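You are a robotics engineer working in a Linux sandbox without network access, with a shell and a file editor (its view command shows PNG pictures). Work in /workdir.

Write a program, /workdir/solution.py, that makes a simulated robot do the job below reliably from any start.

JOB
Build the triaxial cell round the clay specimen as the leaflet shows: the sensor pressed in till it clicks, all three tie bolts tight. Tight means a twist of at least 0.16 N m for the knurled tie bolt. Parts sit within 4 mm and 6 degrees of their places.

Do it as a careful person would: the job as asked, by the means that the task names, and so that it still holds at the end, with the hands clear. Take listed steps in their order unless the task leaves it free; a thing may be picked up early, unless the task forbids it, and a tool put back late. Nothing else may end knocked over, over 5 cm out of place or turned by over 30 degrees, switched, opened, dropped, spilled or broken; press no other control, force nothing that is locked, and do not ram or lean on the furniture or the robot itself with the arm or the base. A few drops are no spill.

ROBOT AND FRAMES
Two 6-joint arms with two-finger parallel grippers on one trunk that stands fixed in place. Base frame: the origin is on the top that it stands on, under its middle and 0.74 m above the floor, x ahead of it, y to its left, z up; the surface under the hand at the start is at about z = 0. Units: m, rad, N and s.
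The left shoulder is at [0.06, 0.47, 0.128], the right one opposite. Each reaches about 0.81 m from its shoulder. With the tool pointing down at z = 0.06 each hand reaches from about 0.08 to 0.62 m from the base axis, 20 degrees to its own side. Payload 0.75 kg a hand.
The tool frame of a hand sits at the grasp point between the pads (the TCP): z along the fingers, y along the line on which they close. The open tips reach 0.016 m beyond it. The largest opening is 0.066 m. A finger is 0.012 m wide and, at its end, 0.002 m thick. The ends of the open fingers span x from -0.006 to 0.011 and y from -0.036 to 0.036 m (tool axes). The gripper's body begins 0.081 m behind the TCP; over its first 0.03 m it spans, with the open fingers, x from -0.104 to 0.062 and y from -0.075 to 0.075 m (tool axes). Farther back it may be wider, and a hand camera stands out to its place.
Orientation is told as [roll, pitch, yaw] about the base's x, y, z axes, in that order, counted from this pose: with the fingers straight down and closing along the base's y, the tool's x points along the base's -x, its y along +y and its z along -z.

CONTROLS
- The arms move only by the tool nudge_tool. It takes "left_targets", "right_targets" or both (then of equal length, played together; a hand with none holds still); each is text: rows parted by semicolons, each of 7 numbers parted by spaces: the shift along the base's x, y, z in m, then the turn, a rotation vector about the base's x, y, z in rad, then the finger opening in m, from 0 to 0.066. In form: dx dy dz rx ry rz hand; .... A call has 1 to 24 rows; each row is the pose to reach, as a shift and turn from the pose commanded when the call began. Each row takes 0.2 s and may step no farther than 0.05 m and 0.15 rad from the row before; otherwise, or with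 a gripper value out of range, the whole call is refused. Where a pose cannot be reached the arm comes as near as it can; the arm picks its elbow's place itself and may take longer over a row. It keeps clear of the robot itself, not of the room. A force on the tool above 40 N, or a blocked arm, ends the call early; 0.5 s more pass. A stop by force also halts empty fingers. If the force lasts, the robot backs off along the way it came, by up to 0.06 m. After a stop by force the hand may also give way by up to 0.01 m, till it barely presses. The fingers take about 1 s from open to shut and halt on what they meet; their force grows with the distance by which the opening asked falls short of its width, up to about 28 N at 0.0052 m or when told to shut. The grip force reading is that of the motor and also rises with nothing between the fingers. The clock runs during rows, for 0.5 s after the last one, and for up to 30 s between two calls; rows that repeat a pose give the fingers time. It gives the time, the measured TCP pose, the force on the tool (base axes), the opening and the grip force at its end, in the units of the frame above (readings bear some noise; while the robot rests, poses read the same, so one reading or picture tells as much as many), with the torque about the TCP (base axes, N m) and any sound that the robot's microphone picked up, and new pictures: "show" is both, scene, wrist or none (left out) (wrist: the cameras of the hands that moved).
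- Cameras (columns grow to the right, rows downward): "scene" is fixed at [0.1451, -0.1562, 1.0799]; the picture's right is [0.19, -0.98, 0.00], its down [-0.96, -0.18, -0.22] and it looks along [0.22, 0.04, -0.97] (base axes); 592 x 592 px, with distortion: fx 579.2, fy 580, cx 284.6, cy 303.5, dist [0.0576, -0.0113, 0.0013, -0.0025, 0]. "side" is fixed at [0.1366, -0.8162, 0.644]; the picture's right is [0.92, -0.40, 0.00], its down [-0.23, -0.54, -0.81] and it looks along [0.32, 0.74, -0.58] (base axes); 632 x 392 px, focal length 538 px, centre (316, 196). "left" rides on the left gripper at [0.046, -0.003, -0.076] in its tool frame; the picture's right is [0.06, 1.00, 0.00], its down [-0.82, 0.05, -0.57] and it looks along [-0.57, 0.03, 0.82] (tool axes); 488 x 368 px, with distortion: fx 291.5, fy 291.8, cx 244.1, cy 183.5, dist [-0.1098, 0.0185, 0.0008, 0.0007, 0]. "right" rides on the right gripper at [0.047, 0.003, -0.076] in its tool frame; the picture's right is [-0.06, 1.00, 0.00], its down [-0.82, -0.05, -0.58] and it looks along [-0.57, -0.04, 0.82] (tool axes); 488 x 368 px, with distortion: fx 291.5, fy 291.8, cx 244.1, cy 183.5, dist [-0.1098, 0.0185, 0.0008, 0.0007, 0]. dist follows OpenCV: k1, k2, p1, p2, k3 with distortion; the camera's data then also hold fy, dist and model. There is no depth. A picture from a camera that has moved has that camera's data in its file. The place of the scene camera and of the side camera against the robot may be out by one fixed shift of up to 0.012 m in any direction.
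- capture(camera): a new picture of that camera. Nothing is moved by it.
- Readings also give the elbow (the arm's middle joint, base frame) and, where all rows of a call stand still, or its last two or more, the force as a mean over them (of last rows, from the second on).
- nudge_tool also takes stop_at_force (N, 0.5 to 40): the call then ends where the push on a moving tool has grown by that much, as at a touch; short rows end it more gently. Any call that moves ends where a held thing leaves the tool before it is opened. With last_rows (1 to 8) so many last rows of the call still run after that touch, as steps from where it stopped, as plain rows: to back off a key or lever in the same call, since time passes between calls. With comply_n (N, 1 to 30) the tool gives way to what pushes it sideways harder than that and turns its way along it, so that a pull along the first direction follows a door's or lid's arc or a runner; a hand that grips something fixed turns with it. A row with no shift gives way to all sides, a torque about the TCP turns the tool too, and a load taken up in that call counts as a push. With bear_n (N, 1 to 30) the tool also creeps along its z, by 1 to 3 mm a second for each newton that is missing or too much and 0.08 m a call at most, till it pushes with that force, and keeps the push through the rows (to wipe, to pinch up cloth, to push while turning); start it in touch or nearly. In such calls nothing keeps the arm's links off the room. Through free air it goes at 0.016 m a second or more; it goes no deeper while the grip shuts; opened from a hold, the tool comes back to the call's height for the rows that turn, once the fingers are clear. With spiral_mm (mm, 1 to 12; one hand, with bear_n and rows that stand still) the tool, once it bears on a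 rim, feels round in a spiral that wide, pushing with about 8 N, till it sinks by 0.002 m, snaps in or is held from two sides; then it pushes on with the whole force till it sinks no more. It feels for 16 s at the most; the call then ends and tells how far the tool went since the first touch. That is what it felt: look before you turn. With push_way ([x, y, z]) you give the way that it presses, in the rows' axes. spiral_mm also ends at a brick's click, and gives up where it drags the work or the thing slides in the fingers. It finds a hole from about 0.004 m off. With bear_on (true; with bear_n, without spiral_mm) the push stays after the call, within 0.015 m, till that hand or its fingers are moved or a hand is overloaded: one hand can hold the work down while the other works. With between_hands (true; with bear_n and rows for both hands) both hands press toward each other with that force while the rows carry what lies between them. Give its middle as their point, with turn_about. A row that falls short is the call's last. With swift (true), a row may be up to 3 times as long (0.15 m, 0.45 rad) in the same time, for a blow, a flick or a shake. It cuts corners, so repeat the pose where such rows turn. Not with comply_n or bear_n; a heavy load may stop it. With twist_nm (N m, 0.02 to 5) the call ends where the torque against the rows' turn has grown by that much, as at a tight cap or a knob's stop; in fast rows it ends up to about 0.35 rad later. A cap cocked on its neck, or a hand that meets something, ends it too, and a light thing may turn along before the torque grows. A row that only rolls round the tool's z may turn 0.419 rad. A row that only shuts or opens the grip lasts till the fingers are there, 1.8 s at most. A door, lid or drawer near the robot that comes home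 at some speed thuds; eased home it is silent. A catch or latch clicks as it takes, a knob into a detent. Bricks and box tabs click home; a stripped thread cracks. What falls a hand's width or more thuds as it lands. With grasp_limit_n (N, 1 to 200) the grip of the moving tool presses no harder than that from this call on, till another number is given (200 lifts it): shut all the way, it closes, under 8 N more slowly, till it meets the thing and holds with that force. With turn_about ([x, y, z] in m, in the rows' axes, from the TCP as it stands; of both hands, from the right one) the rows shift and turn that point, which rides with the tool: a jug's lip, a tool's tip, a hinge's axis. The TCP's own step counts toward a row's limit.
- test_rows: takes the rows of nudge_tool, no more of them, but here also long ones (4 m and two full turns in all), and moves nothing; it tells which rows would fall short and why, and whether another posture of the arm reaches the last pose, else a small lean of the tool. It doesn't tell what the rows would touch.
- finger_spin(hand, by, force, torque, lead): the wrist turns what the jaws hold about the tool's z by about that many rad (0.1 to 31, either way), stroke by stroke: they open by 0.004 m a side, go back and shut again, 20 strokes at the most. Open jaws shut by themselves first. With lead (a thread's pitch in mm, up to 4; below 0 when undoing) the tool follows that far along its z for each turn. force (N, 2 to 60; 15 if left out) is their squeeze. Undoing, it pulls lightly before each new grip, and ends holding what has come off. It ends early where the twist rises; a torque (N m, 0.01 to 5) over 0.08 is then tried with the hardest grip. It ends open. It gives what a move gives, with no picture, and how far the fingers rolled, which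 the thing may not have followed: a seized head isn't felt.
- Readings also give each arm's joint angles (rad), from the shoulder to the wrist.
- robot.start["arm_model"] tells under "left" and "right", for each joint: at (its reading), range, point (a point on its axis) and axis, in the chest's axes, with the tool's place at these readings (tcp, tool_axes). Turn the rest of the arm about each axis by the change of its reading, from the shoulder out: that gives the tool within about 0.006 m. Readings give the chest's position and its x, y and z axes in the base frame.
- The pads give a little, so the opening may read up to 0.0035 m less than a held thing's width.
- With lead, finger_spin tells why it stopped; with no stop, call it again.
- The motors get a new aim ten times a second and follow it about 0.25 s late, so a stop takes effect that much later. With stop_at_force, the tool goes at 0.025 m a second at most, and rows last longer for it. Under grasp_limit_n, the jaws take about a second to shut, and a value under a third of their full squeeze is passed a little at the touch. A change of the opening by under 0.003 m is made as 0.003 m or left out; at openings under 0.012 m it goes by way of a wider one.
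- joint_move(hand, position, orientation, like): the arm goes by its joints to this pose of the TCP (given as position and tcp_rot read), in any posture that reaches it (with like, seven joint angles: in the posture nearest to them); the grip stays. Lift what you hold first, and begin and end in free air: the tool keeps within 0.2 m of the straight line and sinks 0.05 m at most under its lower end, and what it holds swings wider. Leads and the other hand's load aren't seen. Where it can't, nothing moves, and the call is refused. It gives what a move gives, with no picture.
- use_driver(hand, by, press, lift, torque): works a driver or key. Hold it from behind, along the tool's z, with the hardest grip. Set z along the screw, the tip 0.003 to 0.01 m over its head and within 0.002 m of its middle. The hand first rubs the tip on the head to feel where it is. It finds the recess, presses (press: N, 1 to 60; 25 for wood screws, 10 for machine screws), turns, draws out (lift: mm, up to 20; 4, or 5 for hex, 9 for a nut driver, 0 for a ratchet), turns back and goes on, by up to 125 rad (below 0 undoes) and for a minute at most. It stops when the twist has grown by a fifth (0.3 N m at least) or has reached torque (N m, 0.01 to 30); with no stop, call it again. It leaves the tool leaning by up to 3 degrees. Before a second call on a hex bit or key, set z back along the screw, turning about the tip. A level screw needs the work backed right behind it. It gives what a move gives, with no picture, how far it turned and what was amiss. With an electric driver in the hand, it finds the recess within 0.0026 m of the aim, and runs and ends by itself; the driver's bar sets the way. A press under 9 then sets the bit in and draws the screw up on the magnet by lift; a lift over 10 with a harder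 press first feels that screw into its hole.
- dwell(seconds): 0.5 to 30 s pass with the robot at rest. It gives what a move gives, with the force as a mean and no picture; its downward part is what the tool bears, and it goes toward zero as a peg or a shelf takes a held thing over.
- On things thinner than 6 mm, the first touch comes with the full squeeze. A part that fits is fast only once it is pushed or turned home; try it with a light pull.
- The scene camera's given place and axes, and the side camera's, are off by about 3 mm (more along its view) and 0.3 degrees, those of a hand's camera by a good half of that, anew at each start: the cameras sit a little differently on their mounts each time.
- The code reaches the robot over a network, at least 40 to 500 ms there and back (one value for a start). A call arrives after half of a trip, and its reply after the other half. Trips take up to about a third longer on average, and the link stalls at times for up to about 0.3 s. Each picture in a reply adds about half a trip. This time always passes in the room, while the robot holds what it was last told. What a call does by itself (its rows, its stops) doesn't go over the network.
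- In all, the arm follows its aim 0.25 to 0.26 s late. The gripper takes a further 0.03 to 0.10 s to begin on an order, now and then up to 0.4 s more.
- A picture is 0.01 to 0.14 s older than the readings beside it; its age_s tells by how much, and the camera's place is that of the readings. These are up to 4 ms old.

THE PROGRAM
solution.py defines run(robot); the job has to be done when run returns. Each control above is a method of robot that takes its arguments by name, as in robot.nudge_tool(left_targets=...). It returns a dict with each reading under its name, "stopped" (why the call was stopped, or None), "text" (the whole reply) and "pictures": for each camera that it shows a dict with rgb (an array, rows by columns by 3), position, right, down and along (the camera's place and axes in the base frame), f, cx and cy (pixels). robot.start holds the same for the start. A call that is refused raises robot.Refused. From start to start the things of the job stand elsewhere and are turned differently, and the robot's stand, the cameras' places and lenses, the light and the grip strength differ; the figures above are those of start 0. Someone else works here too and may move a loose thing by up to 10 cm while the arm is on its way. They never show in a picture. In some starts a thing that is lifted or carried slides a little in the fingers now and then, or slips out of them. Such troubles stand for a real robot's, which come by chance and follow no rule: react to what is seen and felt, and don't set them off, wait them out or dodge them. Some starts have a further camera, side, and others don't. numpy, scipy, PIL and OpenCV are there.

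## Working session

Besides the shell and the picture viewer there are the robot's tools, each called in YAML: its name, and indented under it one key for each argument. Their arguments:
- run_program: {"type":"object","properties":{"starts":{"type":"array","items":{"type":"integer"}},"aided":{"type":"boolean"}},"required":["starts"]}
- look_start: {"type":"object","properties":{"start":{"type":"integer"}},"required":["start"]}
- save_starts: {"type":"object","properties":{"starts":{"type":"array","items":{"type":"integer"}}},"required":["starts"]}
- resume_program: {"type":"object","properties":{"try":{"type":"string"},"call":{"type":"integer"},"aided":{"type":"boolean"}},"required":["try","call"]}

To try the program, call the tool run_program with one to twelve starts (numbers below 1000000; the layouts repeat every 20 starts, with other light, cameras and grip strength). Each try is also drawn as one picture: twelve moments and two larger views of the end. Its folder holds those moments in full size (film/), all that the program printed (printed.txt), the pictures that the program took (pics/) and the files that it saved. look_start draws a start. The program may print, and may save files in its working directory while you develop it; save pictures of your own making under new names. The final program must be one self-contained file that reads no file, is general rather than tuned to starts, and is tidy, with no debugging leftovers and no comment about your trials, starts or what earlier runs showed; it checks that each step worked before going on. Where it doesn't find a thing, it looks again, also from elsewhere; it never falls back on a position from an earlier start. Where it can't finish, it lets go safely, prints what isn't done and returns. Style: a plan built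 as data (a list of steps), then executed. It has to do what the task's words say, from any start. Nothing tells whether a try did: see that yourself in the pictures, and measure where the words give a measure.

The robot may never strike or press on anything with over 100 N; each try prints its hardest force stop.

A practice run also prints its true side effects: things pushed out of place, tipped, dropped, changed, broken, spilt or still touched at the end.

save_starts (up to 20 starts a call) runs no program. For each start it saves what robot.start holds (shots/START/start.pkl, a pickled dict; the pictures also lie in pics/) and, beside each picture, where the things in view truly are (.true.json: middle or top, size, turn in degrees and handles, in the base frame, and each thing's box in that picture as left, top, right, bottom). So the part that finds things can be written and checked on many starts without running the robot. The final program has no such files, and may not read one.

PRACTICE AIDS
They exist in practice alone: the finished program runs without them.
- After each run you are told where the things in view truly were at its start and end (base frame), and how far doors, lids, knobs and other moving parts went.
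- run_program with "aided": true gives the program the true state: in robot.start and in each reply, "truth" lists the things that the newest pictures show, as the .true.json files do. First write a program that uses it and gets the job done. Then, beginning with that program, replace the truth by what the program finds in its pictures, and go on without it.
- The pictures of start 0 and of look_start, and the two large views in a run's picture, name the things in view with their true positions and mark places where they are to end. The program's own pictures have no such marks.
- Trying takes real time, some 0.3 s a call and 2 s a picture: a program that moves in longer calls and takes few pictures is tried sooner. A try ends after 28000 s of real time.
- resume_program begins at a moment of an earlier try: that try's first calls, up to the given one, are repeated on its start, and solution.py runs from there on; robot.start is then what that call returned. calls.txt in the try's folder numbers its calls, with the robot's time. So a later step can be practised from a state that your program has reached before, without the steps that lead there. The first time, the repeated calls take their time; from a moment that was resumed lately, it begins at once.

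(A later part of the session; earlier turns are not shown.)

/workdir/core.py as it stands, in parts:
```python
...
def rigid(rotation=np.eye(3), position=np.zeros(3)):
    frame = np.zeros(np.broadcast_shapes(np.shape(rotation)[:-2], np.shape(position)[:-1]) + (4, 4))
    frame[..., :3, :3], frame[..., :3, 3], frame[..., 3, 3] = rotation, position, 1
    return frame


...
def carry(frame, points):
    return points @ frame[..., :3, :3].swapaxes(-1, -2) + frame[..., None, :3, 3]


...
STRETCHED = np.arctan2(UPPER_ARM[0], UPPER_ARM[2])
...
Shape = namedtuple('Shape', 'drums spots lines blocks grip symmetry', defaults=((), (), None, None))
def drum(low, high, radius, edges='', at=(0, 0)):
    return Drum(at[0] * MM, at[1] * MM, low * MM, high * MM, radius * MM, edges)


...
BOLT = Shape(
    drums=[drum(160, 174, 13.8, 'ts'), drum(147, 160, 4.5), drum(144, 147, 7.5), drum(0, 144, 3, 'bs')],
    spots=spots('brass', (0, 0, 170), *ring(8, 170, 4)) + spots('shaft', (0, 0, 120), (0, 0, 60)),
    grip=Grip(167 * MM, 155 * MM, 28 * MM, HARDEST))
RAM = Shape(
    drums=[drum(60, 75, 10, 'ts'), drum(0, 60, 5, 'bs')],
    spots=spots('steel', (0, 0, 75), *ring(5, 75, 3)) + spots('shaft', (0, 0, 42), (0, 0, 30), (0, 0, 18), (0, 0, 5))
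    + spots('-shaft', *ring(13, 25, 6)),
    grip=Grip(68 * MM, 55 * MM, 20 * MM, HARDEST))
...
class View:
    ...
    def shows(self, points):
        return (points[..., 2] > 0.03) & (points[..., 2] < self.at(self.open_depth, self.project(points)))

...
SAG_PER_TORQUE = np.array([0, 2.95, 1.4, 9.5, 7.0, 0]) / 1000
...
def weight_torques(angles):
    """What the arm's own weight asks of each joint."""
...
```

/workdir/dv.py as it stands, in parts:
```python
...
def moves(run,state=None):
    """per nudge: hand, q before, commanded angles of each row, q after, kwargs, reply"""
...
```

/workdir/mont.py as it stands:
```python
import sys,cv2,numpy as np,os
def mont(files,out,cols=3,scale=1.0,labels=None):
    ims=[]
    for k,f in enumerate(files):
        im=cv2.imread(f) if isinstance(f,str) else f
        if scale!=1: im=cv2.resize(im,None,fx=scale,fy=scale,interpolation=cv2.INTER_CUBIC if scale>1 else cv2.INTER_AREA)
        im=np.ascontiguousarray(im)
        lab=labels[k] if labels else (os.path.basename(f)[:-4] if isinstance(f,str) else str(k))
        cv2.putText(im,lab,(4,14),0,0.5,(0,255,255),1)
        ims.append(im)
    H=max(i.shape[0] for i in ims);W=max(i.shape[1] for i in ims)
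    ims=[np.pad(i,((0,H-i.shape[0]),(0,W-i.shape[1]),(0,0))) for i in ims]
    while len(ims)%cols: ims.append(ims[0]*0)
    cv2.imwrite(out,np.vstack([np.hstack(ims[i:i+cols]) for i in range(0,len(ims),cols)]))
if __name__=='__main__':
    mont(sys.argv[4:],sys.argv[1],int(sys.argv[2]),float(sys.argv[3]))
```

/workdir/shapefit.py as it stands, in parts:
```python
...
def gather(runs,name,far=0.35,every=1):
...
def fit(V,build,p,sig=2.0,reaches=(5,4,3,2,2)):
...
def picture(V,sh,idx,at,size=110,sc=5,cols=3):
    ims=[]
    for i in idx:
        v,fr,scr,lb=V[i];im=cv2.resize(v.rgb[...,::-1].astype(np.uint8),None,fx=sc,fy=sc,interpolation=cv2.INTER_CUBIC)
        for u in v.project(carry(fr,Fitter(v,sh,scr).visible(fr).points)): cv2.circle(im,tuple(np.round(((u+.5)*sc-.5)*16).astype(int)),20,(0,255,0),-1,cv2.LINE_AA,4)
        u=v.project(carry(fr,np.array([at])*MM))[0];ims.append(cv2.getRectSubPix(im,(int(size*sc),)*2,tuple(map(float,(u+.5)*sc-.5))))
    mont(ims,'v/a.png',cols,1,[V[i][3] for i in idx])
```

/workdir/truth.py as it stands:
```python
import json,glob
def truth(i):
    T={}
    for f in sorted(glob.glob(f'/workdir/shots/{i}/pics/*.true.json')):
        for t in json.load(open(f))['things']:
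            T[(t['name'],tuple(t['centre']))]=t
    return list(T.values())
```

```bash
cd /workdir && cat > t_m.py <<'E'
from dv import *
import sys
np.set_printoptions(precision=1,suppress=True,linewidth=220,formatter={'float':lambda x:'%5.1f'%x})
for n,h,q0,C,q1,kw,r in moves(sys.argv[1]):
    if int(sys.argv[2])<=n<=int(sys.argv[3]) and len(C)>3:
        s=SAG_PER_TORQUE*weight_torques(q1)
        print(n,h[0],len(C),'aim-q0',(C[-2]+s-q0)*1000,'rest-q0',(C[-1]+s-q0)*1000,'q1-q0',(q1-q0)*1000,'bend %.2f'%(q1[2]-STRETCHED),'tq2 %.1f'%weight_torques(q1)[1])
E
python3 t_m.py 021_start4 130 153;python3 t_m.py 021_start4 300 322; python3 - <<'E'
from dv import *
A=[]
for s in (4,8,17,18):
    for n,h,q0,C,q1,kw,r in moves(f'021_start{s}'):
        if r[h+'_gripper_force']<1: A.append((q1[2]-STRETCHED,norm(r[h+'_ft_force'])))
A=np.array(A)
for lo,hi in zip([0,.3,.4,.5,.6,.8,1,1.3],[.3,.4,.5,.6,.8,1,1.3,3]):
    m=(A[:,0]>lo)&(A[:,0]<=hi)
    if m.any(): print(lo,m.sum(),np.percentile(A[m,1],[50,90,100]))
E
```

```text
133 l 6 aim-q0 [ -3.3 -60.7 102.6   3.0 -66.9  -0.5] rest-q0 [ -1.1 -37.9  94.6   0.4 -63.7  -0.5] q1-q0 [ -1.2 -28.2  95.8   1.4 -65.2   0.5] bend 0.45 tq2 10.6
134 l 4 aim-q0 [ -0.0  -9.2 -12.1  -1.6   6.4  -0.6] rest-q0 [ -0.0  -9.2  -4.1  -1.6   3.2  -0.6] q1-q0 [ -0.0   0.0  -5.1   0.1  -1.3  -0.8] bend 0.45 tq2 10.6
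137 l 6 aim-q0 [  0.1 -34.4  47.5  -1.1 -30.7  -0.5] rest-q0 [  0.1 -11.6  39.5  -1.1 -27.5  -0.5] q1-q0 [  0.1 -17.0  63.1  -0.1 -39.0   0.2] bend 0.51 tq2 10.6
138 l 4 aim-q0 [  0.1  37.6 -42.0  -1.4  21.3  -0.5] rest-q0 [  0.1  14.7 -34.0  -1.4  18.1  -0.5] q1-q0 [ -1.7  11.7 -34.7   0.4  19.8  -1.3] bend 0.48 tq2 10.6
139 l 4 aim-q0 [  1.9  27.1  12.4  -4.6 -10.3   3.8] rest-q0 [  1.9   4.2   4.4  -2.0  -7.1   1.0] q1-q0 [  0.4   7.2  11.8  -3.0 -12.3  -0.3] bend 0.49 tq2 10.6
140 l 4 aim-q0 [  1.5 -26.6 -17.2   3.9   9.5   4.6] rest-q0 [  1.5  -3.7  -9.2   1.3   6.3   1.8] q1-q0 [  2.2  -1.6 -12.2   2.7  10.2   1.7] bend 0.48 tq2 10.6
143 l 4 aim-q0 [ -2.4   0.2   1.7  -5.4  -6.4   0.7] rest-q0 [ -0.2   0.2   1.7  -2.8  -3.2   0.7] q1-q0 [ -0.6   0.2  -1.6  -3.0   0.6   0.2] bend 0.47 tq2 10.6
144 l 4 aim-q0 [  0.4   0.2  11.0   0.3  -7.4   0.5] rest-q0 [  0.4   0.2   3.0   0.3  -4.2   0.5] q1-q0 [  0.2  -0.3   2.0   3.7   0.3  -0.1] bend 0.48 tq2 10.6
147 l 4 aim-q0 [  0.2  25.2 -10.6  -6.2  -2.1   3.9] rest-q0 [  0.2   2.4  -2.6  -3.6  -2.1   1.1] q1-q0 [ -0.3   3.3 -21.8  -4.0  13.2   5.0] bend 0.45 tq2 10.6
148 l 4 aim-q0 [  0.4  -0.8  35.8   0.6 -18.5  -7.8] rest-q0 [  0.4  -0.8  27.8   0.6 -15.3  -5.0] q1-q0 [  0.4   0.1  28.2   0.4 -10.7  -6.9] bend 0.48 tq2 10.6
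151 l 4 aim-q0 [  0.1  28.0 -26.0  -0.2   7.7   5.7] rest-q0 [  0.1   5.1 -18.0  -0.2   4.5   2.9] q1-q0 [  0.2   1.8   0.3   0.2  -9.4   6.4] bend 0.48 tq2 10.7
152 l 4 aim-q0 [ -0.1  28.9 -35.4  -0.5  26.1  -7.1] rest-q0 [ -0.1   6.0 -27.4  -0.5  22.9  -4.3] q1-q0 [ -0.4  10.5 -28.0  -0.2  21.4  -6.4] bend 0.45 tq2 10.7
153 l 4 aim-q0 [  0.4 -33.2  34.1  -0.2 -22.8   5.2] rest-q0 [  0.4 -10.3  26.1  -0.2 -19.6   2.4] q1-q0 [  1.3 -10.7  29.5  -2.3 -24.1   6.7] bend 0.48 tq2 10.7
300 l 15 aim-q0 [-126.4 257.3 -382.0  63.7 -74.0 -678.0] rest-q0 [-124.2 234.9 -373.9  61.1 -70.8 -675.2] q1-q0 [-122.6 246.9 -396.6  60.4 -51.2 -671.4] bend 0.22 tq2 10.3
303 l 6 aim-q0 [ -4.4 -84.7 178.1   4.9 -126.1  -8.9] rest-q0 [ -2.2 -62.4 170.1   2.3 -122.9  -6.1] q1-q0 [ -0.7 -15.3 135.1   2.2 -89.4  -1.5] bend 0.36 tq2 10.4
304 l 7 aim-q0 [ -1.8 -70.4  44.9   0.4 -38.5  -8.4] rest-q0 [ -1.8 -48.0  36.8   0.4 -35.3  -5.6] q1-q0 [ -1.1 -38.6  37.7   3.4 -45.0  -7.0] bend 0.39 tq2 10.3
305 l 4 aim-q0 [ -0.6  -9.7 -17.1  -5.6  21.9   5.0] rest-q0 [ -0.6  -9.6  -9.2  -3.0  18.8   2.2] q1-q0 [ -0.4  -0.1 -18.7  -5.4  14.7   4.6] bend 0.37 tq2 10.3
306 l 4 aim-q0 [ -0.2  -9.5  18.6   5.5  11.9  -2.7] rest-q0 [ -0.2  -9.5  10.7   2.9   8.7  -2.7] q1-q0 [  0.2  -1.1  21.9   5.2  -2.8   0.4] bend 0.40 tq2 10.3
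309 l 4 aim-q0 [ -0.2 -36.2  28.4  -6.1 -12.3  -2.9] rest-q0 [ -0.2 -13.8  20.3  -3.5  -9.1  -2.9] q1-q0 [ -0.4  -7.1  21.1  -3.3 -20.7  -1.3] bend 0.42 tq2 10.3
310 l 4 aim-q0 [  0.2  16.2   7.7  -0.3  15.9  -1.5] rest-q0 [  0.2  -6.2  -0.1  -0.3  12.6  -1.5] q1-q0 [  2.2  -0.8 -12.2  -3.4  14.1  -0.2] bend 0.41 tq2 10.2
311 l 6 aim-q0 [ -4.2  17.9  28.9   5.6 -10.7  -1.3] rest-q0 [ -2.0  -4.5  21.0   3.1  -7.5  -1.3] q1-q0 [ -2.9  -0.2  23.0   3.8 -18.8  -2.1] bend 0.43 tq2 10.3
314 l 4 aim-q0 [  0.9  22.2 -21.6  -0.4  25.3   3.2] rest-q0 [  0.9  -0.2 -13.5  -0.3  22.0   0.4] q1-q0 [  2.6  -0.2 -26.2  -4.5  21.0   1.3] bend 0.40 tq2 10.2
315 l 6 aim-q0 [ -3.8  26.7  27.1   6.6  -6.0  -0.7] rest-q0 [ -1.6   4.3  19.2   4.0  -2.9  -0.7] q1-q0 [ -2.5   0.1   7.0   5.9  -5.2  -1.3] bend 0.41 tq2 10.2
318 l 8 aim-q0 [  2.2 -29.3  87.0  -1.6 -50.4  -0.2] rest-q0 [  1.4  -6.9  79.0  -1.6 -47.2  -0.2] q1-q0 [  2.7  -8.3  65.9  -1.8 -52.9   1.3] bend 0.48 tq2 10.2
322 l 12 aim-q0 [ -4.1 -164.7  60.3   0.4  99.8  -2.2] rest-q0 [ -3.4 -143.3  60.7   0.4  96.7  -2.2] q1-q0 [ -2.9 -145.9  18.6   1.5 106.9  -1.5] bend 0.50 tq2 9.5
0 47 [14.6 24.4 29.3]
0.3 9 [22.1 24.9 25. ]
0.4 9 [ 4.8 20.5 30.3]
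0.5 16 [13.5 21.3 25.9]
0.6 73 [12.  24.2 25.6]
0.8 126 [ 9.6 18.6 25.2]
1 188 [ 5.7 15.2 21. ]
1.3 262 [ 4.3 12.4 15.9]
```

```bash
cd /workdir
python3 -c "
from shapefit import *
V=gather(['021_start17','021_start18','021_start8'],'bolt',0.30,2)
print(len(V))
def B(r,top,rk,hk,lo,rs,tip,rf,f0):
    return Shape([drum(174,top,r,'t'),drum(lo,hk,rk,'bs'),drum(147,160,4.5),drum(f0,147,rf,'b'),drum(tip,144,rs,'bs')],BOLT.spots)
sh=fit(V,B,dict(r=12.9,top=174,rk=13.8,hk=173,lo=160,rs=3,tip=0,rf=7.5,f0=144),sig=1.0,reaches=(3,3,2,2))
d=np.array([norm(inv(v[1])[:3,3]-[0,0,.167]) for v in V]);el=np.array([(inv(v[1])[2,3]-.167) for v in V])/d
a=[i for i in np.argsort(d)];b=[i for i in np.argsort(d) if el[i]<.4 and V[i][0].shows(carry(V[i][1],np.array([[0,0,.165]])))[0]]
picture(V,sh,[a[0],a[20],a[40],a[60],a[90],a[110]]+b[::max(1,len(b)//3)][:3],(0,0,164),size=110,sc=4.5)
"
```

```text
174
167 views support 0.77 r=12.97(0.01) top=174.90(0.09) rk=13.52(0.02) hk=173.00(1.00) lo=161.29(0.09) rs=2.91(0.01) tip=0.80(0.16) rf=7.63(0.02) f0=145.10(0.10)
```

View /workdir/v/a.png

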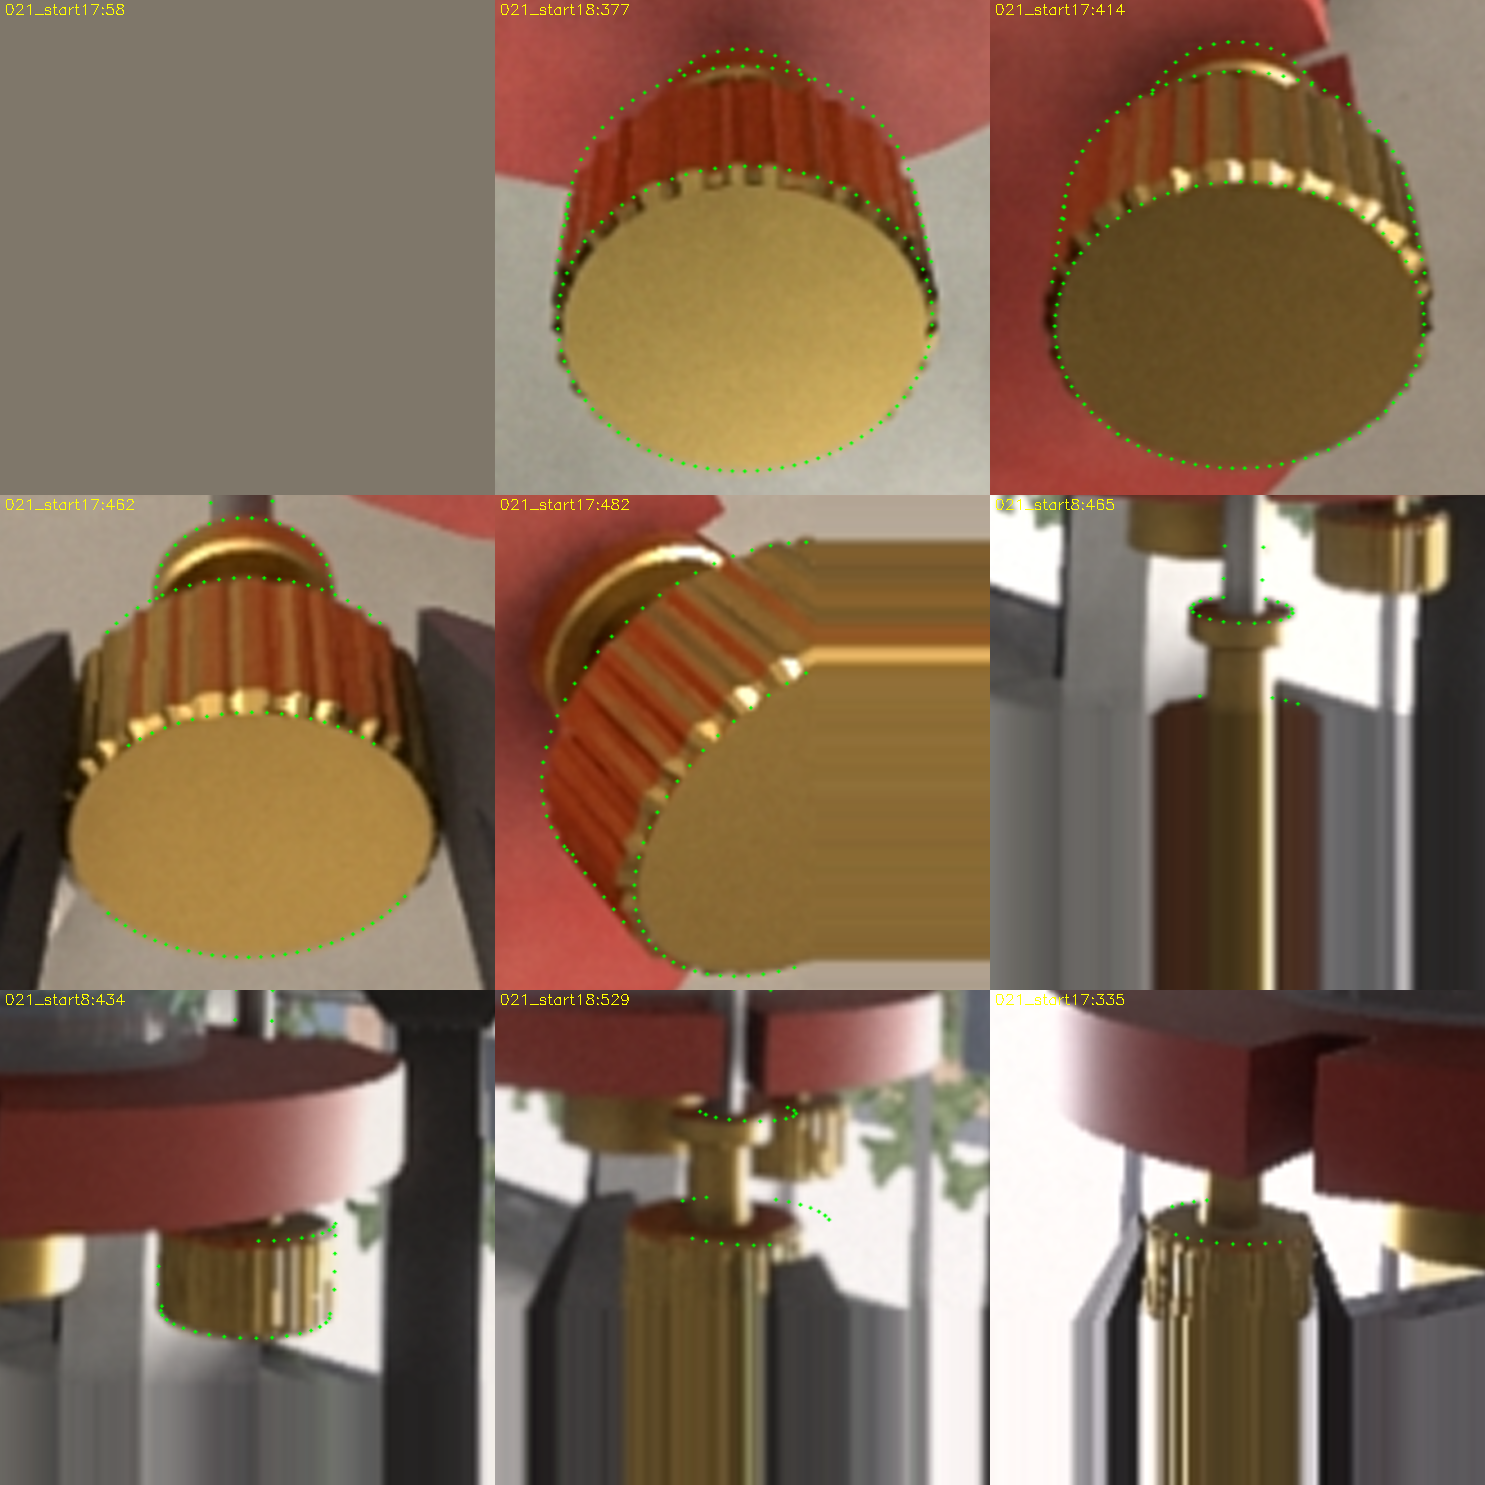

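```bash
cd /workdir && python3 -c "
from shapefit import *
V=gather(['021_start17','021_start18','021_start8','021_start4'],'ram',0.33,1)
print(len(V))
def B(r,top,rk,hk,lo,rs,tip):
    return Shape([drum(74,top,r,'t'),drum(lo,hk,rk,'bs'),drum(tip,60,rs,'bs')],RAM.spots)
sh=fit(V,B,dict(r=9.3,top=75,rk=10,hk=74,lo=60,rs=5,tip=0),sig=1.0,reaches=(3,3,2,2))
d=np.array([norm(inv(v[1])[:3,3]-[0,0,.05]) for v in V]);el=np.array([(inv(v[1])[2,3]-.05) for v in V])/d
a=[i for i in np.argsort(d)];b=[i for i in np.argsort(d) if el[i]<.7 and V[i][0].shows(carry(V[i][1],np.array([[0,0,.05]])))[0]]
picture(V,sh,[a[0],a[4],a[8],a[12],a[16]]+b[::max(1,len(b)//4)][:4],(0,0,50),size=150,sc=3.3)
"
```

```text
49
45 views support 0.90 r=9.85(0.02) top=74.53(0.18) rk=9.82(0.02) hk=74.00(1.00) lo=61.16(0.19) rs=4.89(0.01) tip=0.52(0.21)
```

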